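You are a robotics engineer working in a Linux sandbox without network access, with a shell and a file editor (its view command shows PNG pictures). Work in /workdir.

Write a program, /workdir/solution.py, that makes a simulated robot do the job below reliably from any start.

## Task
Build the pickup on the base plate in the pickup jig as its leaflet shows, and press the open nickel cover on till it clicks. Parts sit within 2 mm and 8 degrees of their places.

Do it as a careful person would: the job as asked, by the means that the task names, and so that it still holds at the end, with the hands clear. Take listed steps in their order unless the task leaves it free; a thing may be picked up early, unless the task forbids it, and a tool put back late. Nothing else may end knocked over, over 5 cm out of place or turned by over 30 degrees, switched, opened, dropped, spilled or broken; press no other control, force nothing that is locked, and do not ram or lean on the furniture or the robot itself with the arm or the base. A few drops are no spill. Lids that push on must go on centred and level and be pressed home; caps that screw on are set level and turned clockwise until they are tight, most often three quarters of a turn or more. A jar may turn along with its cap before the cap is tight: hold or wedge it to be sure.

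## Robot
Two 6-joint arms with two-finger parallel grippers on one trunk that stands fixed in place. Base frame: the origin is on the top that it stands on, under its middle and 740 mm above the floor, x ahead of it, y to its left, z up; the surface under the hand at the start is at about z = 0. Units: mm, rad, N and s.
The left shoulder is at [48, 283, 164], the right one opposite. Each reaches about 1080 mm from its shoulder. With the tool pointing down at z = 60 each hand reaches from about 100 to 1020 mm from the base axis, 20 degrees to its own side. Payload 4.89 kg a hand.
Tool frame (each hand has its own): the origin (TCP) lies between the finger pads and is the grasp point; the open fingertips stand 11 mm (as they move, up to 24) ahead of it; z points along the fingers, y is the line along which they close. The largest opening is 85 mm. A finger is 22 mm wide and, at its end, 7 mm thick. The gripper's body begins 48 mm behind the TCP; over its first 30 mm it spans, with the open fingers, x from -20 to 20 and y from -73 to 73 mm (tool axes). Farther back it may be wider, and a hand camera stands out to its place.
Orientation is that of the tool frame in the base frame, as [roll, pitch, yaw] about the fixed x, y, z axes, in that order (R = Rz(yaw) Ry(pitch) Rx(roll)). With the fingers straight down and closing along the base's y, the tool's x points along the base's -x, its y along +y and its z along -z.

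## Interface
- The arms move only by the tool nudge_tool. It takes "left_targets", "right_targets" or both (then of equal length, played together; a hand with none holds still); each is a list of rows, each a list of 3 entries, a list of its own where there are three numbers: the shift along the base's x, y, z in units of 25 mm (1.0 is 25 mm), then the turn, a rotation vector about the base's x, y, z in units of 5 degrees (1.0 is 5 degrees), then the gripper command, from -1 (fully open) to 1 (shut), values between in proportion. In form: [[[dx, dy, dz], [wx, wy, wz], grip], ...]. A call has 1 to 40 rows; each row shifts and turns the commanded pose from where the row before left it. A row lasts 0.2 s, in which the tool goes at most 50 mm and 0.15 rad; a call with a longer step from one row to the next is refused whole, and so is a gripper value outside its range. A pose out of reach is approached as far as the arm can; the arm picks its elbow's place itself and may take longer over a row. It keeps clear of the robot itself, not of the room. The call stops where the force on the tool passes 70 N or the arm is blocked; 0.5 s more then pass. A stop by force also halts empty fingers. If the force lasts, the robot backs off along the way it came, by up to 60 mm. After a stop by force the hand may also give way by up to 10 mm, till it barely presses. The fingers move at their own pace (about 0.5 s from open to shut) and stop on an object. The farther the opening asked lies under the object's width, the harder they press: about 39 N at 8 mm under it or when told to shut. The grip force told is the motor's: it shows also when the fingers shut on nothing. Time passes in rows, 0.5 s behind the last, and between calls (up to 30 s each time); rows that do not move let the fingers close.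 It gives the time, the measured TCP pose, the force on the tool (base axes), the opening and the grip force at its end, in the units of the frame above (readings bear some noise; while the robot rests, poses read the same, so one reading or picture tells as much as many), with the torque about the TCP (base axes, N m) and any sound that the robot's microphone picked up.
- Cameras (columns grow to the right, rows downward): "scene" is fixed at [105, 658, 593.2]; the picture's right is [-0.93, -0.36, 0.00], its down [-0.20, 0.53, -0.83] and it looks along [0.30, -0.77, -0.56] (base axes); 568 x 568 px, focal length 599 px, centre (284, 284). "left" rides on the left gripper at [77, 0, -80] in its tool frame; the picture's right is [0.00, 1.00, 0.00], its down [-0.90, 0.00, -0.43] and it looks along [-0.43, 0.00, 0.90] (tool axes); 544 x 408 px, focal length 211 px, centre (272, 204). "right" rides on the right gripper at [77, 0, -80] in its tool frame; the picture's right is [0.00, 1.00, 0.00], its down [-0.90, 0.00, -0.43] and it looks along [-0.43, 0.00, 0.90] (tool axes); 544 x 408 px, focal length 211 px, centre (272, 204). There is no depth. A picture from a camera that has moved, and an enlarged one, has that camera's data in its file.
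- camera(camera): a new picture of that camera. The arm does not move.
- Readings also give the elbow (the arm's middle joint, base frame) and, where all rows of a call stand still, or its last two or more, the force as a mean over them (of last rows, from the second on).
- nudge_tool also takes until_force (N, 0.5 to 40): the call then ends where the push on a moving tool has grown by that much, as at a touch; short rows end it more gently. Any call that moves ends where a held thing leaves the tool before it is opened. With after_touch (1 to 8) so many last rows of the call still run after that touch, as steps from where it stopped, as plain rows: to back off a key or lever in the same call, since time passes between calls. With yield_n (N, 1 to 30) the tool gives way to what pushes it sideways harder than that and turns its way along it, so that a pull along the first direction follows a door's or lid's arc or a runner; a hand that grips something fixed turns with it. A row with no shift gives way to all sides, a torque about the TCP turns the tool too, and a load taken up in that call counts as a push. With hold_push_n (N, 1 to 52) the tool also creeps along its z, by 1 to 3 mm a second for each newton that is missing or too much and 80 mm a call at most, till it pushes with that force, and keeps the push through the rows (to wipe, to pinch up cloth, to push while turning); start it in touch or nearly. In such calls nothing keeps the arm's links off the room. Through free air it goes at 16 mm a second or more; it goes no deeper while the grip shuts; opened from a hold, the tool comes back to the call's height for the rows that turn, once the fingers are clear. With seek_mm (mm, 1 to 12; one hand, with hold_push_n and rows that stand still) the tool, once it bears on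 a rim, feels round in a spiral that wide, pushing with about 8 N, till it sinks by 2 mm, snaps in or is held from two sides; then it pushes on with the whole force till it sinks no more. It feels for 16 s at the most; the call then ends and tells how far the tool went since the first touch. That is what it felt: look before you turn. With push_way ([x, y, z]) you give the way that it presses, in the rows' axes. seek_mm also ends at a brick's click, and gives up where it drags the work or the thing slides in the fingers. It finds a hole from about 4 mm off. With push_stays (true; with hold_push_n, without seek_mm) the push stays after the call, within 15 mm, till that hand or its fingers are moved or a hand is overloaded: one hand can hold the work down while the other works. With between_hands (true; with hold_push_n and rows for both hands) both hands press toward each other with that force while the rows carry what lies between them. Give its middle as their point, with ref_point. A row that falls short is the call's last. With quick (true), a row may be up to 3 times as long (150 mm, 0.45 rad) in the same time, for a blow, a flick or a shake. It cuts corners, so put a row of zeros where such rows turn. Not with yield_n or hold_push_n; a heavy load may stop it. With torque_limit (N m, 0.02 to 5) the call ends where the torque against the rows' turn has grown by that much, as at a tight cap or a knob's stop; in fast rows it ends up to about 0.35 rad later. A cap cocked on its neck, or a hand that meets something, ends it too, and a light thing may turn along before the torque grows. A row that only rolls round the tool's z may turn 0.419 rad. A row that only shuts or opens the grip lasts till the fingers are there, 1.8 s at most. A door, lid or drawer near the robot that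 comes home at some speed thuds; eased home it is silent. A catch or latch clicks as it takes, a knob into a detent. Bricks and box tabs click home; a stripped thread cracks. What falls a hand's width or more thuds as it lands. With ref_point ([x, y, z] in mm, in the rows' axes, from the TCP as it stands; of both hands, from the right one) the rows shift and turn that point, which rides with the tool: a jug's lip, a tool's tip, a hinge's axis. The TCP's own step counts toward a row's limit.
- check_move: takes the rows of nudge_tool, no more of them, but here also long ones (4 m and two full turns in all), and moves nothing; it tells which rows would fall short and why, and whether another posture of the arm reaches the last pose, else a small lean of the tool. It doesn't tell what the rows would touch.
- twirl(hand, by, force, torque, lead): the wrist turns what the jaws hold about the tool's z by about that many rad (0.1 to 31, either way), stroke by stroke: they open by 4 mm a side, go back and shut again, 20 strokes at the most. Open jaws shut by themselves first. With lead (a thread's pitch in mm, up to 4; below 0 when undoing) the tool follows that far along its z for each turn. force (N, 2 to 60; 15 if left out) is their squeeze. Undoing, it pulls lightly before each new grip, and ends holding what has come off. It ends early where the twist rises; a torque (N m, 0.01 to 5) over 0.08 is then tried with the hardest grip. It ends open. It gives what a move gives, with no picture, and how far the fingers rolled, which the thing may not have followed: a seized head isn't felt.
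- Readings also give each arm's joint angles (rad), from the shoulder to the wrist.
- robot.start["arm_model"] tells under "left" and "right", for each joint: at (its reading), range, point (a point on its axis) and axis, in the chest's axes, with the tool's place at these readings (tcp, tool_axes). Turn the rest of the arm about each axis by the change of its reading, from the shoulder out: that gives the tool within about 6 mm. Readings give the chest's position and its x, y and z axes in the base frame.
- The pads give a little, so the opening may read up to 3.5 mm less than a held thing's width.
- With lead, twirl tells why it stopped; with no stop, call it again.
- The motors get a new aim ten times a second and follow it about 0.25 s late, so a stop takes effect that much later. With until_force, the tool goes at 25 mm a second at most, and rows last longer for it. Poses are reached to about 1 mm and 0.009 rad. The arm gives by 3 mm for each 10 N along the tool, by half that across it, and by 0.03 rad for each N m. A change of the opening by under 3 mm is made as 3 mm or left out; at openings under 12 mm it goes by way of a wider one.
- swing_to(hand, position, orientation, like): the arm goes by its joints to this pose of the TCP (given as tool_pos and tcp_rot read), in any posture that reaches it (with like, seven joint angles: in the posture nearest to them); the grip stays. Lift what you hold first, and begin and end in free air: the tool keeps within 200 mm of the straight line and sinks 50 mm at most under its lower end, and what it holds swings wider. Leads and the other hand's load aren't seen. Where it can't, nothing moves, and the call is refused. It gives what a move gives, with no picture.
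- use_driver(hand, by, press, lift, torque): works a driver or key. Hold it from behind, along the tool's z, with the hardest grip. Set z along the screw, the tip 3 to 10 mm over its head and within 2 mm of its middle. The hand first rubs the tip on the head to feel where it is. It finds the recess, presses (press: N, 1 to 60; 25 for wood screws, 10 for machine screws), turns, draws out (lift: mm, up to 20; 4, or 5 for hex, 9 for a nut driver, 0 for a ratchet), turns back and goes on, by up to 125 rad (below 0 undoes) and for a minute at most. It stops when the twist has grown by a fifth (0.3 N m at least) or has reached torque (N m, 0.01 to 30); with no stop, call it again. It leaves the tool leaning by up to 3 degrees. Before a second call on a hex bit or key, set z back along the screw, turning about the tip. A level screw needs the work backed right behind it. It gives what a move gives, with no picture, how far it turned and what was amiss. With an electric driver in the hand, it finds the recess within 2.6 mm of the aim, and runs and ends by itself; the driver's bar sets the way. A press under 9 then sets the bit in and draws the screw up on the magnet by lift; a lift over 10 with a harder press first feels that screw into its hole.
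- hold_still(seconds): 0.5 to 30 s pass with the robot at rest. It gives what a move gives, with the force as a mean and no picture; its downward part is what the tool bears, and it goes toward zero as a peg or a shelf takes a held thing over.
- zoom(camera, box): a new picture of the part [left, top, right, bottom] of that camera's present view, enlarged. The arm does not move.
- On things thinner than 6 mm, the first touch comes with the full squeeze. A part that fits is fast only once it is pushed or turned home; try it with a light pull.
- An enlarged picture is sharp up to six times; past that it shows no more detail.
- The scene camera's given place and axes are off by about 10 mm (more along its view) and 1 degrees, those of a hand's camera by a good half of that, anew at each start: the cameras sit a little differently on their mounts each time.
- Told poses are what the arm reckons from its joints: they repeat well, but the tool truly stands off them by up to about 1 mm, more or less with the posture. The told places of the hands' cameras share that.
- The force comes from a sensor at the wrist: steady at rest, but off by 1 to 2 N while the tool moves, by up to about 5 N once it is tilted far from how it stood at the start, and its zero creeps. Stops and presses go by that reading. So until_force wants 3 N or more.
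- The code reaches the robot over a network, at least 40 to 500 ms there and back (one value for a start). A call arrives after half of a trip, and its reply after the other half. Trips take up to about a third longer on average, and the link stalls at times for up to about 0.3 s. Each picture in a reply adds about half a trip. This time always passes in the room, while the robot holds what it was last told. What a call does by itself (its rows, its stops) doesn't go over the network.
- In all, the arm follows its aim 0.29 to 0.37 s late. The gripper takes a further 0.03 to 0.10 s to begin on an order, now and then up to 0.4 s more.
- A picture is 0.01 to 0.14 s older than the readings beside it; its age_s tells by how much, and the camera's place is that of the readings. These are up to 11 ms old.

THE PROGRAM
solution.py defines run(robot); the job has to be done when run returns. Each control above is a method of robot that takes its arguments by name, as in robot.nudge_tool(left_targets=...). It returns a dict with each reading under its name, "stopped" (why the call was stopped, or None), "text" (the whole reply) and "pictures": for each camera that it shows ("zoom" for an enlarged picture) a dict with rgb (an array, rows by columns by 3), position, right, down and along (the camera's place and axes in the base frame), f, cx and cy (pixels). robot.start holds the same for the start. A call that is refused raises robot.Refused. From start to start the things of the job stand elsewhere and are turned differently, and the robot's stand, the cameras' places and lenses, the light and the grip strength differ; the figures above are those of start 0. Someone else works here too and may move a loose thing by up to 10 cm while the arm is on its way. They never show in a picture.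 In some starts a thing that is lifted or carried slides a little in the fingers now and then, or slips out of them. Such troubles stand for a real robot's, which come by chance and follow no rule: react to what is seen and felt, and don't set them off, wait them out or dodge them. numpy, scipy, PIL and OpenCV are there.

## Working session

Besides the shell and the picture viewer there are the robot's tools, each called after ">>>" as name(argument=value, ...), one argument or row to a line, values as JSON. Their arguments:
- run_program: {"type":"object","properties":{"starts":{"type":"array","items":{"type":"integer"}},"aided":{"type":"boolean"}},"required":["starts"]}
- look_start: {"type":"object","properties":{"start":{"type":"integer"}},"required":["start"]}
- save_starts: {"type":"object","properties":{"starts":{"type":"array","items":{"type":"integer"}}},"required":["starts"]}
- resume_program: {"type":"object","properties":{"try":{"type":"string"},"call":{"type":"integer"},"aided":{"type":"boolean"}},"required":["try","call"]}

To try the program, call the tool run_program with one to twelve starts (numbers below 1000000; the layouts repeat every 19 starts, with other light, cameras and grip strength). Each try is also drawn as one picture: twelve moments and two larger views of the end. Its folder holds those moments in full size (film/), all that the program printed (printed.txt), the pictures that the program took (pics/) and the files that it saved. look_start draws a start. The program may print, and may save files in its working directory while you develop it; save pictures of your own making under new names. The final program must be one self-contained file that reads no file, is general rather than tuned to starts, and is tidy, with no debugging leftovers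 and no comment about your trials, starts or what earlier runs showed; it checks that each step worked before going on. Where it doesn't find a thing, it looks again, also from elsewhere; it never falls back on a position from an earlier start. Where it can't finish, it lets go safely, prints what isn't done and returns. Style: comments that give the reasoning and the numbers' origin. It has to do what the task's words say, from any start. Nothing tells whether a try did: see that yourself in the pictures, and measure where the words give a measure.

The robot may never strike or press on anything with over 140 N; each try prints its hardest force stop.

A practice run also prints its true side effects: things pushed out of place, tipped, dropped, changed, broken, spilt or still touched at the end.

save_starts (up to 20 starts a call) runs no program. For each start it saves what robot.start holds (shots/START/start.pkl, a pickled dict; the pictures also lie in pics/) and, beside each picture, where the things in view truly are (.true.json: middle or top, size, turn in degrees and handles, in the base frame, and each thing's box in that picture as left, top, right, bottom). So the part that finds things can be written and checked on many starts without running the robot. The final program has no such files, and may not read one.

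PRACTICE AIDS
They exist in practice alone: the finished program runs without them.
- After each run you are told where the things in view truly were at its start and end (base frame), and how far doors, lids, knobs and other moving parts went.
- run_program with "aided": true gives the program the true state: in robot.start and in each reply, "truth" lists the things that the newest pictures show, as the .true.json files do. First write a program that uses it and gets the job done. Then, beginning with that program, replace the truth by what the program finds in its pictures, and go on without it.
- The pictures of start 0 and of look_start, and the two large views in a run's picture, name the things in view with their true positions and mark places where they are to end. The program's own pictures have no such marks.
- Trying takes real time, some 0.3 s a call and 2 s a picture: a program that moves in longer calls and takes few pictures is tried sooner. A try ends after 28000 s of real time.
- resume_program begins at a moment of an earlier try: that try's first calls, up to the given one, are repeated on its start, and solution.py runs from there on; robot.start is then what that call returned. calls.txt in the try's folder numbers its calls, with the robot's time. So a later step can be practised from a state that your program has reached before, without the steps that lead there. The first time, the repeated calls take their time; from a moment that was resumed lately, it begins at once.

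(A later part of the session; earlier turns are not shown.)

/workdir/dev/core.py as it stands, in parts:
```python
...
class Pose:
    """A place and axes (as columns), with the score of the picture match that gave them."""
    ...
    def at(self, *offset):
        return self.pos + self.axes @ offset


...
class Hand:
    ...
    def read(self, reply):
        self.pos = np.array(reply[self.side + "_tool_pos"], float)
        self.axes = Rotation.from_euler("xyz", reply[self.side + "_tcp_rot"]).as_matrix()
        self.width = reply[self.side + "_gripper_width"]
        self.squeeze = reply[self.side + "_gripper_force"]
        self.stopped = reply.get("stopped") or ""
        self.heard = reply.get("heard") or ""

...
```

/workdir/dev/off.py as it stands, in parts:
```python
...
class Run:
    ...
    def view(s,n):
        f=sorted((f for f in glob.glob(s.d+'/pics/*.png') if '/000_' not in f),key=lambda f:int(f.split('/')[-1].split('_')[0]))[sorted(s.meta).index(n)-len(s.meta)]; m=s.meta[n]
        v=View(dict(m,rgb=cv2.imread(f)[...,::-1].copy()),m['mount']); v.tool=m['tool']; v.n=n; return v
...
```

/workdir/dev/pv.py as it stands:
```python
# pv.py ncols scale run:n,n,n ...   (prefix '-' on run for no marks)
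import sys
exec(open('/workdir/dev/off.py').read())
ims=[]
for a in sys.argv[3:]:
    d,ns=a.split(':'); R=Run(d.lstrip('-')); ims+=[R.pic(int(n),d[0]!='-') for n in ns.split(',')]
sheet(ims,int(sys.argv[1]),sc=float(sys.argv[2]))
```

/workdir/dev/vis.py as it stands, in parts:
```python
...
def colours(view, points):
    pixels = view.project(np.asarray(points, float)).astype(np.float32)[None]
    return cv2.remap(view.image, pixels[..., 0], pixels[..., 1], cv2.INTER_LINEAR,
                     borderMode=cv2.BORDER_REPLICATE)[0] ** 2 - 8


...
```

```bash
cd /workdir; sed -n 430,860p dev/job.py
```

```text
        """Spots and yaws on the bench, the roomiest first, with a free lane of that length beyond them."""
        if not self.tiles:
            self.survey()
        centre = np.r_[self.plate.pos[:2], self.bench]
        busy = True
        for point, view in self.tiles:  # things have strong edges, the bench's grain has not
            grid, flat, shown = flatten(view, centre, (220, 320), 2.0)
            here = shown & (np.abs(grid - point)[..., :2] < [90, 140]).all(-1)
            busy = np.where(here, np.linalg.norm(directions(flat, 0.33), axis=2) > 0.5, busy)
        busy = ndimage.binary_opening(busy, np.ones((2, 2)))
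        busy[[0, -1]] = busy[:, [0, -1]] = True
        room = 2.0 * ndimage.distance_transform_edt(~busy)
        spots = []
        for spot in grid[::5, ::5].reshape(-1, 3):
            if not 340 < flat_distance(spot, self.hand.base) < 780:  # well within reach, even for a leaning tool
                continue
            for swing in range(-60, 61, 15) if length else [0]:
                yaw = self.hand.heading(spot) + swing
                lane = spot + np.outer(np.linspace(0, length, 9), about_z(yaw)[:, 0])
                cells = np.clip(np.round((lane - grid[0, 0])[:, :2] / 2).astype(int), 0, np.array(room.shape) - 1)
                if lane[:, 0].max() < centre[0] + 120:  # short of the leaflet
                    # 60 mm is room enough for the fingers round any part; beyond that, near and straight is better.
                    merit = min(room[tuple(cells.T)].min(), 60) - flat_distance(spot, centre) / 100 - abs(swing) / 30
                    spots.append((merit, spot, yaw))
        return [(spot, yaw) for _, spot, yaw in sorted(spots, key=lambda item: -item[0])]

    # Taking parts and setting them down

    def grips(self, seen, offset):
        """The grips within the arm's range, each with a cost: the plain one is cheapest, leaning ones reach further."""
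        kind, part = seen.kind, seen.pose
        depth = 2 * top_over_frame(kind, part) + 0.5 if kind == "tumbled slug" else SIZES[kind].depth
        doubt = 0.0 if seen.flat else 2.0
        pins, costs = [self.plate.at(*pin) for pin in PINS], {}
        for twist in range(-180, 180, 15 if kind == "slug" else 90):
            # In the pickup the fingers have room beside the magnet, but only at the ends of the other long parts.
            usual = seen.flat and (kind == "slug" or (twist % 180 == 90) == (kind in ("magnet", "tumbled slug")))
            grips = [Grip(kind, twist, 0, offset * usual, depth, doubt, usual)]
            grips += [Grip(kind, twist, pitch, 7 * np.sign(pitch), depth, doubt) for pitch in (-12, -24, -36, 12, 22)]
            if twist % 180 == 0 and kind != "slug":  # with the pads' very edge, for a part that lies against a wall
                edge = 9.7 if kind == "tumbled slug" else 12.5
                grips += [Grip(kind, twist, 0, s * edge, depth, doubt, usual and s * offset > 0) for s in (-1, 1)]
            elif "slug" not in kind:  # off the middle, for a part that lies partly on or beside something
                grips += [Grip(kind, twist, 0, 0, depth, doubt, along=share * SIZES[kind].half_length)
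                          for share in (-0.9, -0.6, -0.3, 0.3, 0.6, 0.9)]
            for grip in grips:
                pos, axes = grip.pose(part)
                wrist = flat_distance(pos - 240 * axes[:, 2], self.hand.base)
                if abs(wrap(yaw_of(axes) - self.hand.heading(pos))) < 155 and 255 < wrist < 930:
                    overhang = max(0, (pos + 100 * axes[:, 0] - self.plate.pos)[0] - 200)  # the camera at the leaflet
                    slant = abs(part.axes[2, 0 if twist % 180 else 1])  # one finger would meet the part too high
                    tried = sum(abs(wrap(yaw - yaw_of(axes))) < 40 for yaw in self.misses(seen))
                    costs[grip] = (0.4 * (not grip.usual) + abs(grip.pitch) / 150 + abs(grip.offset - offset) / 50
                                   + abs(grip.along) / 200 + abs(yaw_of(axes)) / 3000 + overhang / 50 + 2 * slant
                                   + 0.3 * tried + 2 * grip.meets(part, pins))
        return costs

    def take(self, seen, offset):
        """Takes the part with the cheapest grip. Edges and failed grasps where the fingers would go add to its cost."""
        kind, part, costs = seen.kind, seen.pose, self.grips(seen, offset)
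        grid, flat, _ = flatten(seen.view, part.pos - UP * 0.3 * SIZES[kind].height, 64, 0.8)
        clutter = np.linalg.norm(directions(flat, 0.3), axis=2)

        def cells(points):
            return tuple(np.clip(np.round((points - grid[0, 0, :2]) / 0.8), 0, len(grid) - 1).astype(int).T)

        self.trodden = [feet for feet in self.trodden if flat_distance(feet.mean(0), part.pos) < 40]
        for feet in self.trodden:  # one failure may be chance, so it weighs less than the detour of an unusual grip
            clutter[cells(feet)] += 0.35
        # A slug would roll, the cover has no top to press on, and over the plate other parts would be dragged along.
        slides = (not ("slug" in kind or "cover" in kind)
                  and np.any(np.abs((part.pos - self.plate.pos) @ self.plate.axes[:, :2]) > [24, 40]))
        while costs and len(self.trodden) < (4 if slides else 12):
            grip = min(costs, key=lambda grip: costs[grip] + clutter[cells(grip.feet(part))].mean())
            del costs[grip]
            if self.can_reach(*grip.pose(part)):
                self.trodden.append(grip.feet(part))
                if self.grasp(grip, part):
                    self.trodden = []
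                    return grip
                clutter[cells(grip.feet(part))] += 0.6
        if slides:
            self.drag(seen)
        self.trodden = []
        self.missed.append((kind, part.pos, yaw_of(self.hand.axes)))
        raise Lost("the fingers found no room round the %s" % kind)

    def drag(self, seen):
        """Slides a hemmed-in part 50 mm toward the open, under the shut fingertips (14 x 22 mm)."""
        hand, part, size = self.hand, seen.pose, np.array(SIZES[seen.kind][:2])
        grid, flat, _ = flatten(self.overlook(part.pos, [*part.pos[:2], 300], 280), part.pos, 100, 1.0)

        def area(centre, half):
            return (np.abs((grid - centre) @ about_z(yaw_of(part.axes))[:, :2]) < half).all(-1)

        edges = np.linalg.norm(directions(flat, 0.3), axis=2) * ~area(part.pos, size + 2)
        ways = sorted((about_z(a)[:, 0] for a in range(0, 360, 15)),
                      key=lambda way: sum(edges[area(part.pos + s * way, size - 1)].sum() for s in range(5, 66, 5)))
        way = ways[2 * len(self.misses(seen)) % len(ways)]  # another one each time, should the part not come free
        spot = min((part.at(u, v, 0) for u in (-4, 0, 4) for v in (-12, 0, 12)),
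                   key=lambda spot: edges[area(spot, [9, 13])].sum() + flat_distance(spot, part.pos))
        touch, ahead = spot + UP * fingertip(0), hand.heading(spot)
        axes = tool_axes(ahead + wrap(yaw_of(part.axes) + 90 - ahead, 180))
        if self.can_reach(touch, axes) and self.travel(touch, axes):
            hand.open_to(0)
            self.lower(touch + UP * 14)
            self.lower(touch - UP * 4, step=1.2)
            hand.move(hand.aim - UP * 2)  # with the arm's give, about 6 N
            hand.move(hand.aim + 50 * way, step=4, until_force=12)

    def grasp(self, grip, part):
        """Measures the part twice more on the way down, and lifts it. False where the fingers land on something."""
        hand, kind, depth, spot = self.hand, grip.kind, grip.depth, part.pos
        self.travel(*grip.pose(part))
        hand.open_to(grip.opening)
        part = self.measure(kind, part, STRAY, 0.6)
        if part:
            if self.lower(grip.pose(part)[0] + UP * (depth + 9)) > 2:
                return False
            part = self.measure(kind, part, 4.0, 0.5)
        if not part:
            self.missed.append((kind, spot, yaw_of(hand.axes)))
            raise Lost("the %s is no longer there" % kind)
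        pos, axes = grip.pose(part)
        hand.move(pos + UP * (depth + 6), axes)
        if self.lower(pos - UP * grip.doubt, step=1.2) > max(1.3, depth - 5) + 2 * grip.doubt:
            self.release(4.0)  # fingers that are wedged over something would lift it along
            return False
        # The squeeze grows by about 4 N for each mm asked under the width. Coils and cover get all of it; bars and
        # slugs about 14 N, since a hard squeeze on their few mm of face would flick them away if they slid.
        hand.open_to(grip.width - (4.5 if depth < 6 else 10))
        if hand.squeeze < 5:  # the gripper may be up to 0.5 s late
            hand.play([])
        if hand.squeeze < 5 or abs(hand.width - grip.width) > 2.5:
            raise Lost("the fingers did not close on the %s" % kind)
        # The closing fingers have centred the part between them and turned it square to them.
        axes = hand.axes.T @ about_z(yaw_of(hand.axes) - grip.twist)
        self.held, hand.loaded = Pose((part.pos - hand.pos) @ hand.axes * [1, 0, 1], axes), True
        hand.move(hand.aim + UP * 8, step=3)
        return True

    def release(self, margin=8.0):
        """Opens by no more than margin, so that the fingers keep clear of what stands beside them, and lifts."""
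        hand = self.hand
        self.held, hand.loaded = None, False
        hand.open_to(hand.width + margin)
        hand.move(hand.aim + UP * 20, step=5)

    def set_down(self, spot, axes, margin=8.0):
        """Lowers the held part over the spot until it or the fingers touch, and lets go."""
        lowest = max(-(axes @ [edge, 0, fingertip(self.hand.width)])[2] for edge in (-11, 11))
        pos = spot + UP * lowest
        self.travel(pos, axes)
        if self.lower(pos + UP * 20) < 1.5:
            self.lower(pos - UP * 2, 3.0, 0.8)
        self.release(margin)

    def park(self, pitch):
        """Sets the held part down in the open, from where it can be taken afresh."""
        for spot, yaw in self.free_spots(0)[:20]:
            axes = tool_axes(yaw, pitch)
            if self.can_reach(spot + UP * 20, axes):
                return self.set_down(spot, axes)
        raise Stuck("there is no free spot on the bench")

    def turn_over(self, seen):
        """One move toward setting a fallen part upright: into the yard, or, if it lies there, over by a quarter turn.

        For that it is taken at a pitch of -65 and put at +21. Any steeper, the gripper's body would meet the bench;
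        the 4 degrees that are missing the part settles by itself. The leaning hand needs a free lane of 170 mm.
        """
        kind, part = seen.kind, seen.pose
        across = 90 * (kind == "tumbled slug")  # a slug is stood on its end, other parts are rolled about their length
        if self.yard:
            spot, yaw = self.yard
            twist = yaw - yaw_of(part.axes)
            if seen.flat and flat_distance(part.pos, spot) < 30 and abs(wrap(twist - across, 180)) < 20:
                # The part is to stick out beyond the pads, so that it is what lands on the bench.
                offset, depth = (-9.3, 5.4) if across else (-14.0, SIZES[kind].height + 0.5)
                if self.grasp(Grip(kind, 90 * round(twist / 90), -65, offset, depth), part):
                    return self.set_down(spot, tool_axes(yaw, 21))
        self.survey()
        self.yard = next(((spot, yaw) for spot, yaw in self.free_spots(170)[:40]
                          if self.can_reach(spot + UP * 18, tool_axes(yaw, -65))), None)
        if not self.yard:
            raise Stuck("there is no room on the bench to set the %s upright" % kind)
        spot, yaw = self.yard
        grip = self.take(seen, 0.0)
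        self.set_down(spot, tool_axes(yaw + wrap(across + grip.twist, 180), grip.pitch), 4.0 if across else 8.0)

    # Building

    def seat(self, step):
        base = self.coil if step in SLUGS else self.plate
        return Pose(base.at(*step.place), base.axes, base.score)

    def sight(self):
        """A picture of the pickup, in which what takes the next part is measured anew.

        The plate has about 1 mm of play in the jig and the coils 0.4 mm on their pins, so each part can shift them.
        What does not show keeps its pose with a score of 0, and nothing is built on it until it shows again.
        """
        view = self.hand.look(self.plate.at(0, 0, 8), 105)

        def anew(shape, pose, half):
            return self.measure(shape, pose, half, 0.5, view) or Pose(pose.pos, pose.axes)

        to_come = self.to_do[0 if self.held else 1:]  # with empty fingers the step in work may be on already
        if CREAM_COIL in to_come:
            self.plate = anew("plate" if BLACK_COIL in to_come else "plate's free half", self.plate, STRAY)
        elif self.coil and to_come:
            self.coil = anew("cream coil", self.coil, 2.5)
            if to_come == [COVER]:  # the cover has to pass over both coils
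                cream, black = self.coil, anew("black coil", self.seat(BLACK_COIL), 2.5)
                self.plate = Pose((black.pos + cream.pos) / 2 - UP * BLACK_COIL.place[2],
                                  turn(turn_vector(black.axes @ cream.axes.T) / 2) @ cream.axes,
                                  min(black.score, cream.score))
        return view

    def inspect(self):
        """Looks at the pickup with the fingers 30 mm beyond it, so that they do not hide it from the camera."""
        axes = tool_axes(wrap(yaw_of(self.plate.axes), 180))
        self.travel(self.plate.pos - 30 * axes[:, 0], axes)
        return self.sight()

    def seated(self, step, view, slack=0.0):
        """Whether the part shows in its place, well within the task's 2 mm and 8 degrees.

        The camera looks on at a slant, so a part that stands too high shows shifted as well.
        """
        target = self.seat(step)
        if step in SLUGS:  # an empty hole has much the same outline, but the colour of the bobbin
            part = self.measure("slug top", target, 2.5, 0.5, view)
            if not part or flat_distance(part.pos, target.pos) > 1.4 + slack:
                return False
            top = colour(view, arc(part.pos, 0.8, 8)[:, :3])
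            bobbin = colour(view, [target.at(u, v, -3) for u in (-5.5, 5.5) for v in (-2, 0, 2)])
            return blueness(top) > 1.13 * blueness(bobbin)
        if step in LOOSE:  # they can still shift once they are hidden, so three tries are spent on half the tolerance
            limit = 1.0 if self.insertions[step] < 3 else 1.4
        else:  # coils and cover cannot be off by much, but may have shifted the plate with them
            limit = 3.0 if step == COVER else 2.0
        least = 0.75 if step == COVER else 0.6  # the plate and the coils alone bear out half of the cover's edges
        part = self.measure(step.kind, target, max(2.5, limit + 0.5), least, view)
        return bool(part and flat_distance(part.pos, target.pos) < limit + slack
                    and abs(wrap(yaw_of(part.axes) - yaw_of(target.axes))) < 3)

    def askew(self, step, view):
        """The step's bar, where it was put in but lies a little off its seat; it is then taken up from there."""
        if step in LOOSE and self.insertions[step]:
            part = self.measure(step.kind, self.seat(step), 4.0, 0.7, view)
            return part and Sighting(step.kind, part, view, True)
        return None

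    def check_hold(self, kind):
        """Measures the part in the fingers. False where it has slid or turned too far to be built in from this grip."""
        hand, small = self.hand, kind == "slug"
        part = Pose(hand.pos + hand.axes @ self.held.pos, hand.axes @ self.held.axes)
        view = hand.look(part.at(0, 0, -5 * small), 40 if small else 105)
        shape = "held slug" if small else kind
        # The search is wide, lest a part that has slid by a rim's width be matched by the wrong edge.
        found = match([view], shape, part.pos, 8, [part.axes], 0.15 if small else 0.3)[0]
        seen = fit([view], shape, found, [1, 1, 0.1, 0, 0, 0] if small else [1, 1, 0.2, 0.01, 0.01, 0.02], (4, 3, 2))
        # A spacer's ends are hidden by the pads, which centre it anyway. They also hide much of a slug.
        inner = Pose((seen.pos - hand.pos) @ hand.axes * [1, kind != "spacer", 1], hand.axes.T @ seen.axes)
        if found.score < (0.35 if small else 0.5) or abs(inner.pos[0] - self.held.pos[0]) > 1.5:
            return False
        self.held = inner
        return True

    def tool_for(self, step):
        """The tool's pose with the held part in its seat, and the camera on the robot's side where it can be."""
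        target = self.seat(step)
        twist = 0 if step in SLUGS else yaw_of(DOWN @ self.held.axes)
        ahead = self.hand.heading(target.pos) if step == MAGNET else 0
        axes = tool_axes(ahead + wrap(yaw_of(target.axes) - twist - ahead, 180))
        return target.pos - axes @ self.held.pos, axes

    def line_up(self, step):
        """Brings the part's lower end over its seat.

        Shifts come in steps of about 1 mm; the rest is made up by tilting, whose steps move that end by 0.3 mm.
        """
        hand, height = self.hand, SIZES[step.kind].height
        tip = self.held.at(0, 0, -height)
        aim = self.seat(step).at(0, 0, -height) + AIMS[0 if step in LOOSE else self.insertions[step] % len(AIMS)]
        self.insertions[step] += 1
        for _ in range(3):
            miss = (aim - hand.pos - hand.axes @ tip) * [1, 1, 0]
            if np.linalg.norm(miss) < 0.25:
                break
            if np.linalg.norm(miss) > 0.7:
                hand.move(hand.aim + 0.7 * miss)
            else:
                hand.move(hand.aim, turn(np.cross(miss, UP) / max(tip[2], 30)) @ hand.aim_axes)

    def insert(self, kind, z):
        """Lowers the part with a light push, and tells whether it went in rather than landing on a pin or a rim."""
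        xy = self.hand.aim[:2]
        if kind == "slug":  # 3.6 mm into its hole the fingertips are about to meet the coil; it slides home from there
            return self.lower([*xy, z + 7.4], 5, 0.6) < 1.4
        # In its last 2 mm the cover centres itself on the plate. Held fast, it would instead jerk the plate from under
        # the loose spacers, so it is let go 4 mm short and slides the rest of the way.
        if kind == "cover":
            return self.lower([*xy, z + 4], 5, 0.7) < 2.5
        # Aiming 2.5 mm too low makes up for the arm's give. A part that missed is left at least 7 mm high.
        return self.lower([*xy, z - 2.5], 8 if "coil" in kind else 6, 0.7) - 2.5 < 2.8

    def put(self, step):
        """Builds the held part in and lets go. False, still holding it, where that cannot be done from this grip."""
        hand = self.hand
        pos, axes = self.tool_for(step)
        beyond = 60 if step == MAGNET else 30  # that far past its seat, the held part does not hide it
        self.travel(pos - beyond * axes[:, 0], axes)
        if not self.check_hold(step.kind):
            return False
        if step.hides:
            view = self.sight()
            # Between the spacers the magnet is out of the fingers' reach, so it is given all of the tolerance.
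            disturbed = [other for other in step.hides if not self.seated(other, view, 1.0 if other == MAGNET else 0.5)]
            if disturbed:
                self.to_do[:0] = disturbed
                return False
        for _ in range(4):
            # Part and seat are measured from one pose close to the last, so that the errors of both cancel.
            pos, axes = self.tool_for(step)
            hand.move(pos - beyond * axes[:, 0] + UP * (step.entry + 16), axes, step=15)
            if not self.check_hold(step.kind):
                return False
            self.sight()
            if not self.seat(step).score:
                return False
            pos, axes = self.tool_for(step)
            hand.move(pos + UP * (step.entry + 8), axes, step=15)
            hand.move(pos + UP * (step.entry + 2), step=3)
            self.line_up(step)
            if self.insert(step.kind, pos[2]):
                self.release(5.5 if step.kind == "spacer" else 8.0)  # the jig's walls stand close to a spacer's ends
                return True
            hand.move([*hand.aim[:2], pos[2] + step.entry + 16], step=5)
        return False

    def attempt(self, step, seen):
        """Brings the step's part one move further: upright, into the open, or into its seat."""
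        # Near the pads' edge a slug shows to the camera, and the fingers that hold a spacer stay clear of the pins.
        offset = {"slug": 6.0, "spacer": np.copysign(10.0, (self.plate.axes @ step.place)[0])}.get(step.kind, 0.0)
        try:
            if seen.kind != step.kind:
                self.turn_over(seen)
            else:
                grip = self.take(seen, offset)
                if not (grip.usual and self.put(step)):
                    self.park(grip.pitch)
        except Lost:
            self.release()
        self.last_seen = self.hand.pos

    def assemble(self):
        """Works through the steps in the leaflet's order. One is done only when a picture shows its part in place."""
        attempts, view = Counter(), None
        while self.to_do:
            step = self.to_do[0]
            attempts[step] += 1
            if attempts[step] > 16:  # setting an overturned part upright and building it in takes four
                raise Stuck("the %s could not be put in its place" % step.kind)
            self.attempt(step, self.askew(step, view) or self.find(step.kind))
            view = self.inspect()
            while self.to_do and attempts[self.to_do[0]] and self.seated(self.to_do[0], view):
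                self.last_seen = None
                if self.to_do.pop(0) == CREAM_COIL:
                    # With the large parts gone from the bench, a new survey shows the slugs that they hid.
                    self.coil, self.tiles = self.seat(CREAM_COIL), []

    def press(self, cover, force):
        """Presses the cover down with a fingertip on either side of its rim, and tells whether the latch was heard.

        A push fit takes up to 24 N, more than the friction of the pads passes on, so it is not pressed in the grip.
        Under that load the fingers give sideways by some mm. So they stand at 30 degrees across the 5 mm wide rim,
        which lets them neither slip off nor drop into the opening.
        """
        hand = self.hand
        hand.open_to(42)  # 3 mm clear of the slugs, which stand as high as the rim
        touch, ahead = cover.pos + UP * fingertip(hand.width), hand.heading(cover.pos)
        hand.move(touch + UP * 8, tool_axes(ahead + wrap(yaw_of(cover.axes) + 60 - ahead, 180)), step=8)
        self.lower(touch - UP * 19, force, 0.7)  # the arm gives by 3 mm for each 10 N, so the aim lies well under it
        clicked = "snap" in hand.heard or "click" in hand.heard
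        for _ in range(2):  # the robot may end the first move as the load leaves the fingers
            hand.move([*hand.aim[:2], touch[2] + 15], step=4)
        return clicked

    def build(self):
        self.set_up()
        for force in (32, 40, 40, 40):
            self.assemble()
            cover = self.measure("cover", self.seat(COVER), 3.5, 0.75, self.inspect())
            if not cover:
                self.to_do = [COVER]
            elif self.press(cover, force):
                return
        raise Stuck("the cover did not click")

    def stand_clear(self):
        """Sets down whatever is still held, and lifts the hand off the work."""
        if self.held:
            try:
                self.park(0)
            except (Lost, Stuck):
                self.hand.loaded = False
                self.lower([*self.hand.aim[:2], self.bench + 25], 3.0)
                self.release()
        if self.hand:
            self.hand.move([*self.hand.aim[:2], max(self.hand.aim[2], 220)], step=15)


def run(robot):
    job = Job(robot)
    try:
        job.build()
    except (Stuck, robot.Refused) as reason:
        undone = [step.kind for step in job.to_do] + ["the cover's click"]
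        print("Stopped: %s. Not done: %s." % (reason, ", ".join(undone)))
    job.stand_clear()
```

```bash
cd /workdir; python dev/pv.py 4 0.55 077_start303:245,254 077_start310:1016,1018; cat dev/e_drop.py; cat dev/log.py | head -120; ls runs | tail -15
```

```text
# ---- stress test: lets go of parts at random points of the carry
import random
COVER = COVER._replace(hides=SLUGS[:2]); STEPS = (*LOOSE, BLACK_COIL, CREAM_COIL, *SLUGS[:2], COVER)
DROP = dict(left={s: 1 for s in STEPS}, at=None, rng=None, since=0, todo=99)
_put = Job.put
def put(s, step):
    DROP['rng'] = DROP['rng'] or random.Random(int(1e4 * abs(s.hand.mount).sum()))
    if DROP['left'].get(step):
        DROP['left'][step] -= 1; DROP['at'] = DROP['rng'].choice([1, 1, 1, 1, 2, 3])
    DROP['k'] = 0
    try: return _put(s, step)
    finally: DROP['at'] = None
Job.put = put
_m2 = Hand.move
def move(s, pos, axes=None, *a, **k):
    j = ST['job']
    if len(j.to_do) < DROP['todo']: DROP['todo'] = len(j.to_do); ST['cap'] = min(ST['n'] + 380, 1050)
    if DROP['at'] is not None and s.loaded:
        if DROP['k'] == DROP['at']:
            DROP['at'] = None; d = np.linalg.norm(np.array(pos) - s.aim)
            f = 1 - DROP['rng'].random() * min(1, 130 / max(d, 1))
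            ax = s.aim_axes if axes is None else turn(f * turn_vector(axes @ s.aim_axes.T)) @ s.aim_axes
            _m2(s, s.aim + f * (np.array(pos) - s.aim), ax, *a, **k); say('!! FORCED DROP', _s(s.pos - j.plate.pos), _s(s.axes))
            s.loaded = False; s.open_to(s.width + 6); raise Lost('forced')
        DROP['k'] += 1
    return _m2(s, pos, axes, *a, **k)
Hand.move = move


# ---------------- dev logger (not part of the final program) ----------------
import pickle, functools, time, traceback
np.set_printoptions(precision=2, suppress=True, linewidth=220)
EV = []; ST = dict(n=0, depth=0, quiet=0, t=0, truth=None)
def _s(x):
    if isinstance(x, Pose):
        return 'P(%.2f %.2f %.2f y%.1f t%.1f s%.2f)' % (*x.pos, yaw_of(x.axes), np.degrees(np.arccos(min(1, abs(x.axes[2, 2])))), x.score)
    if isinstance(x, Step): return '%s%s' % (x.kind, x.place[:2])
    if isinstance(x, dict): return ''
    if isinstance(x, Grip): return 'G(%d,%d,%.0f%s)' % (x.twist, x.pitch, x.offset, ',a%.0f' % x.along if x.along else '')
    if isinstance(x, View): return 'V%d' % x.n
    if isinstance(x, np.ndarray) and x.shape == (3, 3): return 'R(y%.1f t%.1f)' % (yaw_of(x), np.degrees(np.arccos(min(1, abs(x[2, 2])))))
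    if isinstance(x, (list, tuple, np.ndarray)): return '[' + ' '.join(_s(a) for a in list(x)[:8]) + ']'
    if isinstance(x, (float, np.floating)): return '%.2f' % x
    if hasattr(x, '__dict__'): return type(x).__name__
    return str(x)
LINES = ['   0 begin']
def say(*a): LINES.append('%4d %s%s' % (ST['n'], ' ' * ST['depth'], ' '.join(map(str, a))))
class Spy:
    def __init__(s, r): s.r = r; s.start = r.start; s.Refused = r.Refused
    def __getattr__(s, k):
        def f(**kw):
            j = ST.get('job')
            if j and j.hand and j.wood is not None:
                P = lambda p: p and (p.pos.tolist(), p.axes.tolist())
                EV.append(('state', ST['n'], dict(side=j.hand.side, mount=j.hand.mount.tolist(), plate=P(j.plate), coil=P(j.coil), held=P(j.held), todo=[STEPS.index(t) for t in j.to_do],
                           wood=j.wood.tolist(), grip=j.hand.grip, last=None if j.last_seen is None else j.last_seen.tolist(), lens=j.hand.lens['f'])))
            if ST["n"] > ST.get("cap", 1500): raise RuntimeError("dev cap")
            ST['n'] += 1; r = getattr(s.r, k)(**kw); ST['t'] = r.get('time', ST['t'])
            if r.get('heard') or (r.get('stopped') and 'until_force' not in kw) or 'left the tool' in str(r.get('stopped')): say('!!', r.get('heard'), r.get('stopped'))
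            if k == 'check_move' and 'fall short' in r['text']: say('!!', r['text'][:200])
            if r.get('truth'): EV.append(('truth', ST['n'], r['truth']))
            return r
        return f
_vi = View.__init__
def _init(s, picture, mount=np.zeros(6)):
    _vi(s, picture, mount); s.n = ST['n']; h = ST['job'].hand
    EV.append(('view', s.n, dict({k: v for k, v in picture.items() if k != 'rgb'}, mount=np.array(mount), tool=h and (h.pos, h.axes, h.width))))
View.__init__ = _init
def wrapm(cls, name, pre=False, quiet=False, state=False):
    f = getattr(cls, name)
    def g(s, *a, **k):
        if pre: say('>', name, _s(a), 't=%d' % ST['t'])
        ST['depth'] += 1; ST['quiet'] += quiet
        try: r = f(s, *a, **k)
        except Exception as e:
            if pre: say('X', name, repr(e))
            raise
        finally: ST['depth'] -= 1; ST['quiet'] -= quiet
        h = s if cls is Hand else s.hand
        if not ST['quiet'] and (not pre or r is not None):
            say(name, '' if pre else _s(a), '->', _s(r), *(['at', _s(h.pos), 'F', _s(h.force), 'w', h.width, 'q', h.squeeze, 'STOP' * bool(h.stopped)] if state else []))
        return r
    setattr(cls, name, g)
for n, o in dict(attempt='p', take='p', put='p', calibrate='q', find_jig='q', survey='pq', candidates='q', confirm='q', lower='s', insert='', press='p', check_hold='', seated='',
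                 set_down='p', turn_over='p', free_spots='q', park='p', grasp='p', line_up='s', tie_to_fingers='q', let_go='p', drag='p', inspect='p', release='p').items():
    if hasattr(Job, n): wrapm(Job, n, 'p' in o, 'q' in o, 's' in o)
wrapm(Hand, 'open_to', state=True)
_mv = Hand.move
def _move(s, pos, *a, **k):
    p = s.pos; r = _mv(s, pos, *a, **k)
    if s.grip == 1: say('move', _s(np.array(pos) - p), 'went', _s(s.pos - p), 'F', _s(s.force), s.stopped[:60])
    return r
Hand.move = _move
_hr = Hand.read
def _read(s, reply): _hr(s, reply); s.force = np.array(reply[s.side + '_wrist_force'])
Hand.read = _read
_match, _fit = match, fit
def match(views, kind, centre, *a, **k):
    r = _match(views, kind, centre, *a, **k)
    ST['best'] = max(ST.get('best', 0), r[0].score)
    if not ST['quiet']: ST['m'] = 'match %s d%s s%.2f' % (kind, _s(r[0].pos - centre), r[0].score); say(ST['m'])
    return r
def fit(views, kind, pose, *a, **k):
    r = _fit(views, kind, pose, *a, **k); EV.append(('fit', [v.n for v in views], kind, r.pos, r.axes, r.score))
    if not ST['quiet']:
        if LINES[-1].endswith(ST.get('m', '#')): LINES[-1] += ' fit ' + _s(r)
        else: say('fit', kind, _s(r))
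    return r
_cf = Job.confirm
def _confirm(s, *a):
    ST['best'] = 0; k = len(EV); r = _cf(s, *a); f = [e for e in EV[k:] if e[0] == 'fit' and len(e[1]) == 2][0]
    EV[k:] = [e for e in EV[k:] if e[0] != 'fit'] + [f, ('confirm', f[1], a[0], a[1].pos, a[1].axes, a[2], bool(r))]
    LINES[-1] += ' m%.2f ' % ST['best'] + _s(Pose(*f[3:])); return r
Job.confirm = _confirm
_tf = Job.tie_to_fingers
def _tie(s):
    p = s.plate.pos.copy(); k = len(EV); r = _tf(s); F = sorted((e for e in EV[k:] if e[0] == 'fit'), key=lambda e: -e[5])
    EV[k:] = [e for e in EV[k:] if e[0] != 'fit'] + F[:1]; LINES[-1] += ' d%s s%.2f' % (_s(s.plate.pos - p), F[0][5]); return r
Job.tie_to_fingers = _tie
_cal = Job.calibrate
def _calib(s):
    r = _cal(s); LINES[-1] += ' s%.2f' % s.plate.score; return r
Job.calibrate = _calib
_ji = Job.__init__
def _jinit(s, robot): _ji(s, robot); ST['job'] = s
Job.__init__ = _jinit
_run = run
def run(robot):
    import builtins, io, contextlib
    out = io.StringIO()
    try:
        with contextlib.redirect_stdout(out): _run(Spy(robot))
    except Exception: out.write(traceback.format_exc())
    j = ST['job']; say('END t=%d' % ST['t'], out.getvalue(), 'mount', j.hand and j.hand.mount * [1, 1, 1, 1e3, 1e3, 1e3], _s(j.plate))
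    open('log.txt', 'w').write('\n'.join(LINES) + '\n'); pickle.dump(EV, open('ev.pkl', 'wb'))
    print(out.getvalue()[-(60 if "dev cap" in out.getvalue() else 700):], 'calls', ST['n'], 't', ST['t'], 'retries', sum(' X ' in l for l in LINES))
074_start215
075_start215
076_start215
077_start300
077_start301
077_start302
077_start303
077_start304
077_start305
077_start306
077_start307
077_start308
077_start309
077_start310
077_start311
```

View /workdir/pics/a.png

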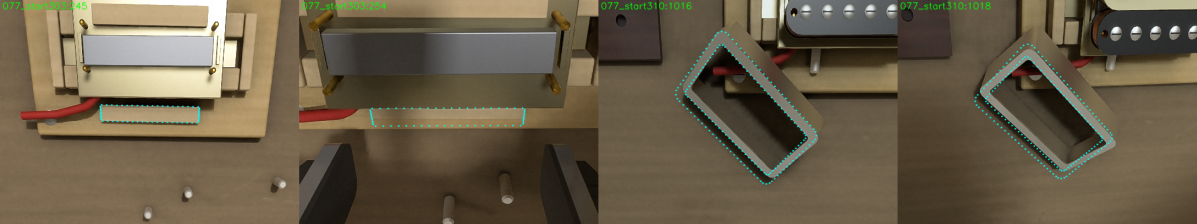

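```bash
cd /workdir; cat dev/reconf.py; cat dev/off.py; cat dev/cf.py; cat dev/res.py; cat dev/at.sh; cat dev/lg.sh; cat dev/pv.py
```

```text
exec(open('/workdir/dev/off.py').read()); exec(open('/workdir/dev/job.py').read())
import re
from multiprocessing import Pool
def one(d):
    res=[]
    R=Run(d); j=Job.__new__(Job); st=[e for e in R.ev if e[0]=='state'][-1][2]; j.wood=np.array(st['wood']); j.plate=Pose(st['plate'][0],np.eye(3)); j.bench=j.plate.pos[2]-26; j.to_do=list(STEPS); j.coil=j.plate; j.surveys=0
    class H: base=np.array([60,-420.])
    j.hand=H; global fit; f0=fit; F=[]
    def fit(v,*a): r=f0(v,*a); (len(v)==2 and F.append(r)); return r
    for l in R.log:
        m=re.match(r' *(\d+) +confirm \[(.*?) P\((\S+) (\S+) (\S+) y(\S+) t(\S+) s\S+ \[(\S+) (\S+) (\S+)\]\]',l)
        if not m or not ('spacer' in m[2] or 'magnet' in m[2]) or int(m[1])>1100 or 'None m0.'in l and float(l.split('None m')[1][:4])<.45: continue
        n=int(m[1]); k=m[2]; g=[float(x) for x in m.groups()[2:]]; vs=[R.view(n-2),R.view(n)]; it=iter(vs); j.overlook=lambda *a: next(it); F.clear()
        r=j.confirm(k,Pose(g[:3],about_z(g[3])),np.array(g[5:])); p=F[0]
        if k=='slug' and abs(p.pos[0]-325)<2 and p.pos[2]>40: continue
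        res.append(((k,'-> None' not in l),p.score,'%s:%d %d%s z%.1f t%d'%(d[-2:],n,100*p.score,'+F'[:1+r.flat] if r else '',p.pos[2],np.degrees(np.arccos(min(1,p.axes[2,2]))))))
    return res
res={}
with Pool(2) as P:
  for r in P.map(one,sys.argv[1:]):
    for k,*v in r: res.setdefault(k,[]).append(v)
for k,v in sorted(res.items()): print(k,len(v),' | '.join(x[1] for x in sorted(v)[::-1][:(22 if k[1] else 9)]))
# offline helpers
import pickle,glob,sys,time,json
exec(open('/workdir/dev/core.py').read()); exec(open('/workdir/dev/vis.py').read())
np.set_printoptions(precision=2,suppress=True,linewidth=200)
def sheet(ims,nc,out='/workdir/pics/a.png',sc=1):
    h=max(i.shape[0] for i in ims);w=max(i.shape[1] for i in ims); W=np.zeros((h*((len(ims)+nc-1)//nc),w*nc,3),np.uint8)
    for k,i in enumerate(ims): W[h*(k//nc):h*(k//nc)+i.shape[0],w*(k%nc):w*(k%nc)+i.shape[1]]=i
    cv2.imwrite(out,cv2.resize(W,None,fx=sc,fy=sc,interpolation=cv2.INTER_AREA)[...,::-1])
def draw(v,E,sc=1,text='',im=None,col=(0,255,255)):
    im=cv2.resize(v.rgb,None,fx=sc,fy=sc,interpolation=cv2.INTER_CUBIC).copy() if im is None else im
    if E is not None:
      for u in v.project(E[:,:3]): cv2.circle(im,tuple(np.round(np.clip(((u+.5)*sc-.5),-999,9999)*8).astype(int)),7,col,-1,cv2.LINE_AA,3)
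    cv2.putText(im,text,(4,16),0,.55,(0,255,0),1,cv2.LINE_AA); return im
def load(pat='runs/01[45]*/log.pkl'):
    M=pickle.load(open('/workdir/dev/mounts.pkl','rb'))
    for d in sorted(glob.glob(pat)):
        D=pickle.load(open(d,'rb')); D['m']=M[d][:6]; D['zb']=M[d][8]; D['s']=int(d.split('start')[1].split('/')[0]); yield D
NAMES={'magnet':'bar magnet','spacer':'maple spacer','black coil':'black screw coil','cream coil':'cream slug coil','cover':'open nickel cover','slug':'pole slug'}
def truth(D,k):
    S=[]
    for t in D['truth']:
        if t['name']==NAMES[k] and all(np.linalg.norm(np.subtract(t['centre'],q['centre']))>5 for q in S): S.append(t)
    return S
def show(v,kind,p,sc=1,text='',im=None,col=(0,255,255)): return draw(v,placed(EDGES[kind](p.axes.T@(v.eye-p.pos)),p.pos,p.axes),sc,text,im,col)
class Run:
    def __init__(s,d):
        s.d='/workdir/runs/'+d; s.ev=pickle.load(open(s.d+'/ev.pkl','rb')); s.meta={e[1]:e[2] for e in s.ev if e[0]=='view'}
        s.log=open(s.d+'/log.txt').read().split('\n')
    def view(s,n):
        f=sorted((f for f in glob.glob(s.d+'/pics/*.png') if '/000_' not in f),key=lambda f:int(f.split('/')[-1].split('_')[0]))[sorted(s.meta).index(n)-len(s.meta)]; m=s.meta[n]
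        v=View(dict(m,rgb=cv2.imread(f)[...,::-1].copy()),m['mount']); v.tool=m['tool']; v.n=n; return v
    def pic(s,n,marks=True):
        v=s.view(n); im=draw(v,None,1,'%s:%d'%(s.d.split('/')[-1],n))
        for e in s.ev:
            if marks and e[0]=='fit' and n in e[1] and e[2] in EDGES: show(v,e[2],Pose(e[3],e[4]),1,'',im)
        return im
# cf.py run x y [radius] [from]: candidates/confirms near a place
import sys,re
x,y=float(sys.argv[2]),float(sys.argv[3]); r=float(sys.argv[4]) if len(sys.argv)>4 else 25; n0=int(sys.argv[5]) if len(sys.argv)>5 else 0
k=0
for l in open('/workdir/runs/%s/log.txt'%sys.argv[1]):
    m=re.match(r'\s*(\d+)\s+confirm \[([a-z ]+) P\((\S+) (\S+) (\S+) y(\S+) t\S+ s(\S+)\) .*\] -> (None|\[.*\]) m(\S+) P\((.*)\)',l)
    if m and int(m[1])>=n0 and abs(float(m[3])-x)<r and abs(float(m[4])-y)<r and k<int(sys.argv[6] if len(sys.argv)>6 else 8):
        k+=1; print(m[1],m[2],'z'+m[5],'s'+m[7],'->','None' if m[8]=='None' else 'OK','m'+m[9],m[10])
# res.py run call experiment.py [todo_index] : builds solution.py that restores the job's state and runs exp(job)
import sys,pickle,subprocess
import numpy as np
run,call,exp=sys.argv[1],int(sys.argv[2]),sys.argv[3]
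ev=pickle.load(open('/workdir/runs/%s/ev.pkl'%run,'rb'))
S=[e for e in ev if e[0]=='state' and e[1]<=call]
if S: st=S[-1][2]
else:
    m=[e for e in ev if e[0]=='view' and e[1]<=call][-1][2]; p=[e for e in ev if e[0]=='fit' and e[2].startswith('plate')][-1]
    st=dict(side='left',mount=list(m['mount']),plate=(list(p[3]),p[4].tolist()),coil=None,held=None,todo=list(range(3,12)),wood=[140,110,80],grip=-1,last=None,lens=211.0)
if len(sys.argv)>4: st['todo']=list(range(int(sys.argv[4]),12))
head='''
STATE=%r
def _restore(s, robot):
    st=STATE; h=Hand.__new__(Hand); h.robot,h.side=robot,st['side']; h.base=np.array([60.,420 if h.side=='left' else -420])
    h.lens=dict(rgb=np.zeros((408,544,3)),f=st['lens']); h.mount=np.array(st['mount']); h.grip=st['grip']; h.loaded=False
    h.read(robot.hold_still(seconds=0.5)); h.aim,h.aim_axes=h.pos,h.axes
    P=lambda p: p and Pose(p[0],np.array(p[1]))
    s.hands=[h]; s.hand=h; s.plate,s.coil,s.held=P(st['plate']),P(st['coil']),P(st['held']); h.loaded=bool(s.held)
    s.last_seen=st['last'] and np.array(st['last']); s.to_do=[STEPS[i] for i in st['todo']]; s.yard=None; s.missed=[]; s.trodden=[]
    s.tiles,s.guesses,s.surveys,s.insertions=[],{},0,Counter(); s.bench=s.plate.pos[2]-PLATE_TOP; s.wood=np.array(st['wood']); ST['job']=s
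Job.__init__=_restore; Job.set_up=lambda s: None; _build=Job.build
'''%(eval(repr(st).replace('np.float64','float').replace('np.float32','float')),)
src=''.join(open('/workdir/dev/'+f).read() for f in ('core.py','vis.py','job.py','log.py'))+head+open(exp).read()+'\nJob.build=exp\n'
open('/workdir/solution.py','w').write(src); compile(src,'s','exec')
# at.sh run from to: attempts etc. in short
awk -v a=$2 -v b=$3 '$1>=a && $1<=b' /workdir/runs/$1/log.txt | grep "> attempt\|X grasp\|X put\|X set_down\|FORCED\|> survey\|> drag\|grasp  -> False\|> park\|found no room" | sed -E 's/P\(([0-9]+)[.0-9]* (-?[0-9]+)[.0-9]* ([0-9]+)[.0-9]* y(-?[0-9]+)[.0-9]* t([0-9]+)[.0-9]* s[0-9.]+\)/\1,\2,\3 y\4 t\5/; s/ t=[0-9]+//; s/> attempt \[[a-z ]+\([^)]*\) \[/A /; s/ V[0-9]+ / /; s/\]\]//; s/grasp  -> False/blk/; s/Lost..the //; s/> survey.*/SURV/; s/> drag.*/DRAG/; s/!! FORCED DROP/DROP/; s/ R\(.*//' | tr -s ' ' | tr '\n' ';' | cut -c1-${W:-1200}; echo
#!/bin/sh
# lg.sh run from to [grep -v pattern]
awk -v a=$2 -v b=$3 '$1>=a && $1<=b' /workdir/runs/$1/log.txt | sed 's/  */ /g; s/candidates \[\([a-z ]*\) \[.*\] -> /cand \1 /; s/ \[[-0-9. ]*\]\] *\[P/ P/g; s/ t0\.0//g; s/-> None at/@/; s/\(\.[0-9]\)[0-9]\([] ]\)/\1\2/g' | grep -v "> inspect\|> release\|inspect ->\|grasp -> True\|take -> True\|> take\|put -> True\|check_hold.*True${4:+\\|$4}" | cut -c1-${W:-190}
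# pv.py ncols scale run:n,n,n ...   (prefix '-' on run for no marks)
import sys
exec(open('/workdir/dev/off.py').read())
ims=[]
for a in sys.argv[3:]:
    d,ns=a.split(':'); R=Run(d.lstrip('-')); ims+=[R.pic(int(n),d[0]!='-') for n in ns.split(',')]
sheet(ims,int(sys.argv[1]),sc=float(sys.argv[2]))
```

```bash
cd /workdir; cat > dev/e_cu.py <<'EOF'
exec(open('/workdir/dev/off.py').read()); exec(open('/workdir/dev/job.py').read())
import os
from multiprocessing import Pool
def one(d):
    out=[]
    try: R=Run(d)
    except Exception: return out
    S=[e for e in R.ev if e[0]=='state']
    if not S: return out
    wood=np.array(S[-1][2]['wood']); last=None; k=0
    for e in R.ev:
        if e[0]=='fit' and len(e[1])==2 and e[2]=='tipped coil': last=e
        if e[0]=='confirm' and e[2]=='tipped coil' and last is not None and last[5]>0.55 and k<8:
            k+=1
            p=Pose(last[3],last[4]); vs=[R.view(n) for n in last[1]]
            r=[]
            for v in vs:
                c=colours(v,[p.at(u,w,z) for w in np.arange(-30,31,2.) for u in (-2,0,2) for z in (-0.7,)])
                q=(c[:,0]+5)/(c[:,1]+5); r+=[np.median(q),np.percentile(q,85)]
            out.append('%s:%d %s fit%.2f wood%.2f  %s'%(d,last[1][0],'OK' if e[6] else 'no',last[5],(wood[0]+5)/(wood[1]+5),' '.join('%.2f'%x for x in r)))
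    return out
D=sorted(x for x in os.listdir('runs') if x[:3]>='060' and os.path.exists('runs/'+x+'/ev.pkl'))
with Pool(4) as P:
    L=sum(P.map(one,D),[])
print(len(L)); 
for l in L:
    if ' no ' in l: print(l)
ok=[l for l in L if ' OK ' in l]
ok.sort(key=lambda l: max(float(l.split()[-1]),float(l.split()[-3]))/float(l.split()[3][4:]))
print('\n'.join(ok[:12]))
EOF
timeout 500 python dev/e_cu.py
```

```text
34
077_start304:827 no fit0.84 wood1.22  1.48 1.76 1.33 1.75
077_start304:831 no fit0.82 wood1.22  1.40 1.76 1.42 1.79
077_start304:905 no fit0.60 wood1.22  1.41 1.76 1.69 1.84
077_start304:913 no fit0.55 wood1.22  1.17 1.18 1.18 1.18
077_start305:393 no fit0.62 wood1.14  1.11 1.14 1.16 1.17
077_start307:603 no fit0.90 wood1.15  1.39 1.70 1.20 1.52
077_start307:607 no fit0.81 wood1.15  1.39 1.69 1.19 1.50
077_start307:685 no fit0.58 wood1.15  0.98 1.06 0.97 1.04
077_start307:693 no fit0.90 wood1.15  1.45 1.71 1.12 1.41
077_start307:755 no fit0.56 wood1.15  1.32 1.68 1.01 1.22
077_start307:805 no fit0.81 wood1.15  1.40 1.69 1.15 1.49
077_start307:871 no fit0.85 wood1.15  1.40 1.70 1.13 1.48
077_start308:371 no fit0.56 wood1.19  1.12 1.13 1.11 1.12
077_start309:424 no fit0.80 wood1.17  1.45 1.72 1.00 1.51
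077_start309:432 no fit0.78 wood1.17  1.42 1.71 1.05 1.51
077_start309:502 no fit0.90 wood1.17  1.45 1.71 1.29 1.67
077_start309:510 no fit0.55 wood1.17  1.11 1.11 1.11 1.12
077_start309:564 no fit0.56 wood1.17  1.11 1.12 1.11 1.12
077_start309:584 no fit0.91 wood1.17  1.48 1.72 1.64 1.72
077_start310:435 no fit0.58 wood1.14  1.09 1.11 1.10 1.11
077_start301:797 OK fit0.88 wood1.26  1.73 1.81 1.65 1.74
077_start301:851 OK fit0.87 wood1.26  1.75 1.82 1.66 1.75
077_start304:975 OK fit0.64 wood1.22  1.46 1.77 1.26 1.73
077_start304:1017 OK fit0.79 wood1.22  1.41 1.77 1.39 1.75
077_start309:339 OK fit0.78 wood1.17  1.57 1.71 1.38 1.72
077_start306:722 OK fit0.66 wood1.16  1.39 1.70 1.52 1.72
077_start301:750 OK fit0.83 wood1.26  1.66 1.87 1.70 1.80
077_start309:377 OK fit0.82 wood1.17  1.53 1.72 1.56 1.74
077_start301:696 OK fit0.83 wood1.26  1.72 1.89 1.69 1.81
077_start301:649 OK fit0.85 wood1.26  1.71 1.90 1.19 1.78
077_start307:553 OK fit0.90 wood1.15  1.67 1.74 1.79 1.80
077_start302:612 OK fit0.68 wood1.23  1.79 1.88 1.88 1.93
```

```bash
cd /workdir; W=900 sh dev/at.sh 077_start300 0 700; echo; W=900 sh dev/at.sh 077_start303 0 700; echo; W=900 sh dev/at.sh 077_start310 700 1100; echo; W=900 sh dev/at.sh 077_start311 0 1100; cat dev/e_215.py; cat dev/res2.py | head -30
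```

```text
 41 SURV; 63 A magnet 321,153,18 y-0 t0 True; 77 DROP [-4.50 21.64 69.15]; 78 X put Lost('forced'); 113 A magnet 269,-30,4 y-88 t0 True; 145 A spacer 361,148,18 y-0 t0 True; 164 DROP [-12.47 -0.05 41.35]; 165 X put Lost('forced'); 176 A spacer 332,-0,34 y-0 t3 False; 186 X grasp fingers did not close on the spacer'); 198 A spacer 330,0,33 y0 t3 False; 208 X grasp fingers did not close on the spacer'); 244 A spacer 330,-0,34 y-0 t3 False; 254 X grasp fingers did not close on the spacer'); 266 A spacer 330,-0,33 y-0 t2 False; 276 X grasp fingers did not close on the spacer'); 288 A spacer 331,-0,34 y0 t3 False; 298 X grasp fingers did not close on the spacer'); 334 A spacer 331,-0,33 y-0 t3 False; 344 X grasp fingers did not close on the spacer'); 356 A spacer 331,-0,33 y-0 t2 False; 366 X grasp fingers did not close on the spacer'); 378 A spacer 330,-0,34 y-0 t3 False; 388 X grasp fingers


 41 SURV; 63 A magnet 327,46,18 y11 t0 True; 79 DROP [0.18 -60.02 57.95]; 80 X put Lost('forced'); 91 A magnet 332,-170,16 y-13 t20 False; 102 > park [0]; 120 A magnet 194,4,4 y35 t0 True; 152 A spacer 361,49,18 y0 t0 True; 168 DROP [7.26 0.39 52.75]; 169 X put Lost('forced'); 184 A spacer 352,-99,30 y-0 t0 True; 216 A spacer 279,52,18 y0 t0 True; 235 DROP [38.02 -0.05 42.45]; 236 X put Lost('forced'); 247 A spacer 363,-101,13 y-0 t7 False; 258 X grasp fingers did not close on the spacer'); 270 A spacer 363,-102,14 y-0 t6 False; 276 blk; 288 X grasp fingers did not close on the spacer'); 300 A spacer 363,-101,13 y-0 t5 False; 306 blk; 306 DRAG; 317 X take fingers found no room round the spacer'); 329 A spacer 363,-101,13 y-0 t4 False; 340 X grasp fingers did not close on the spacer'); 352 A spacer 363,-101,13 y-0 t3 False; 358 blk; 370 X grasp fingers did not close on the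 spacer'); 382 A


 709 A slug 376,-88,14 y-0 t0 True; 725 DROP [26.56 -13.66 66.78]; 726 X put Lost('forced'); 769 A slug 475,74,14 y-0 t0 True; 800 A cover 417,-230,17 y-10 t0 True; 814 DROP [42.51 -59.26 69.38]; 815 X put Lost('forced'); 914 SURV; 976 SURV;1034 SURV;


 41 SURV; 63 A magnet 274,98,18 y9 t0 True; 77 DROP [-5.14 20.35 67.95]; 78 X put Lost('forced'); 89 A magnet 289,-31,30 y14 t0 True; 100 > park [0]; 118 A magnet 376,-250,4 y-52 t0 True; 151 A spacer 229,99,18 y0 t0 True; 165 DROP [2.51 16.70 68.75]; 166 X put Lost('forced'); 177 A spacer 288,-32,34 y22 t1 False; 188 > park [0]; 206 A spacer 141,-222,4 y-71 t0 True; 240 A spacer 313,99,18 y0 t0 True; 256 DROP [54.08 0.67 51.25]; 257 X put Lost('forced'); 268 A spacer 353,-49,4 y-0 t0 True; 304 A black coil 399,-36,11 y-19 t0 True; 321 DROP [39.93 0.37 53.45]; 322 X put Lost('forced'); 333 A black coil 344,-49,11 y11 t0 True; 368 A cream coil 127,-129,11 y-79 t0 True; 382 DROP [-69.63 -40.19 68.35]; 383 X put Lost('forced'); 394 A cream coil 230,-109,17 y-32 t13 False; 405 > park [0]; 423 A cream coil 157,-231,11 y-73 t0 True; 460 SURV; 482 A slug 191,-173,14 y-0 t0 True; 496 DROP [6.89 

def exp(job):
    ST['cap']=260; job.to_do=[MAGNET]; job.last_seen=np.array([345.,74,95]); job.assemble()
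# res2.py experiment.py side mount(6, comma; mrad) plate(x,y,z) : solution.py for resuming a run that had no logger
import sys
m=[float(x) for x in sys.argv[3].split(',')]; m=m[:3]+[x/1e3 for x in m[3:]]; p=[float(x) for x in sys.argv[4].split(',')]
I=[[1.,0,0],[0,1.,0],[0,0,1.]]
st=dict(side=sys.argv[2],mount=m,plate=(p,I),coil=([p[0]-9,p[1],p[2]+15],I),held=None,todo=[],wood=[140,110,80],grip=-1,last=None,lens=211.0)
src=open('/workdir/dev/res.py').read(); head=src[src.index("head='''")+8:src.index("'''%(")]%(st,)
src=''.join(open('/workdir/dev/'+f).read() for f in ('core.py','vis.py','job.py','log.py'))+head+open(sys.argv[1]).read()+'\nJob.build=exp\n'
open('/workdir/solution.py','w').write(src); compile(src,'s','exec')
```

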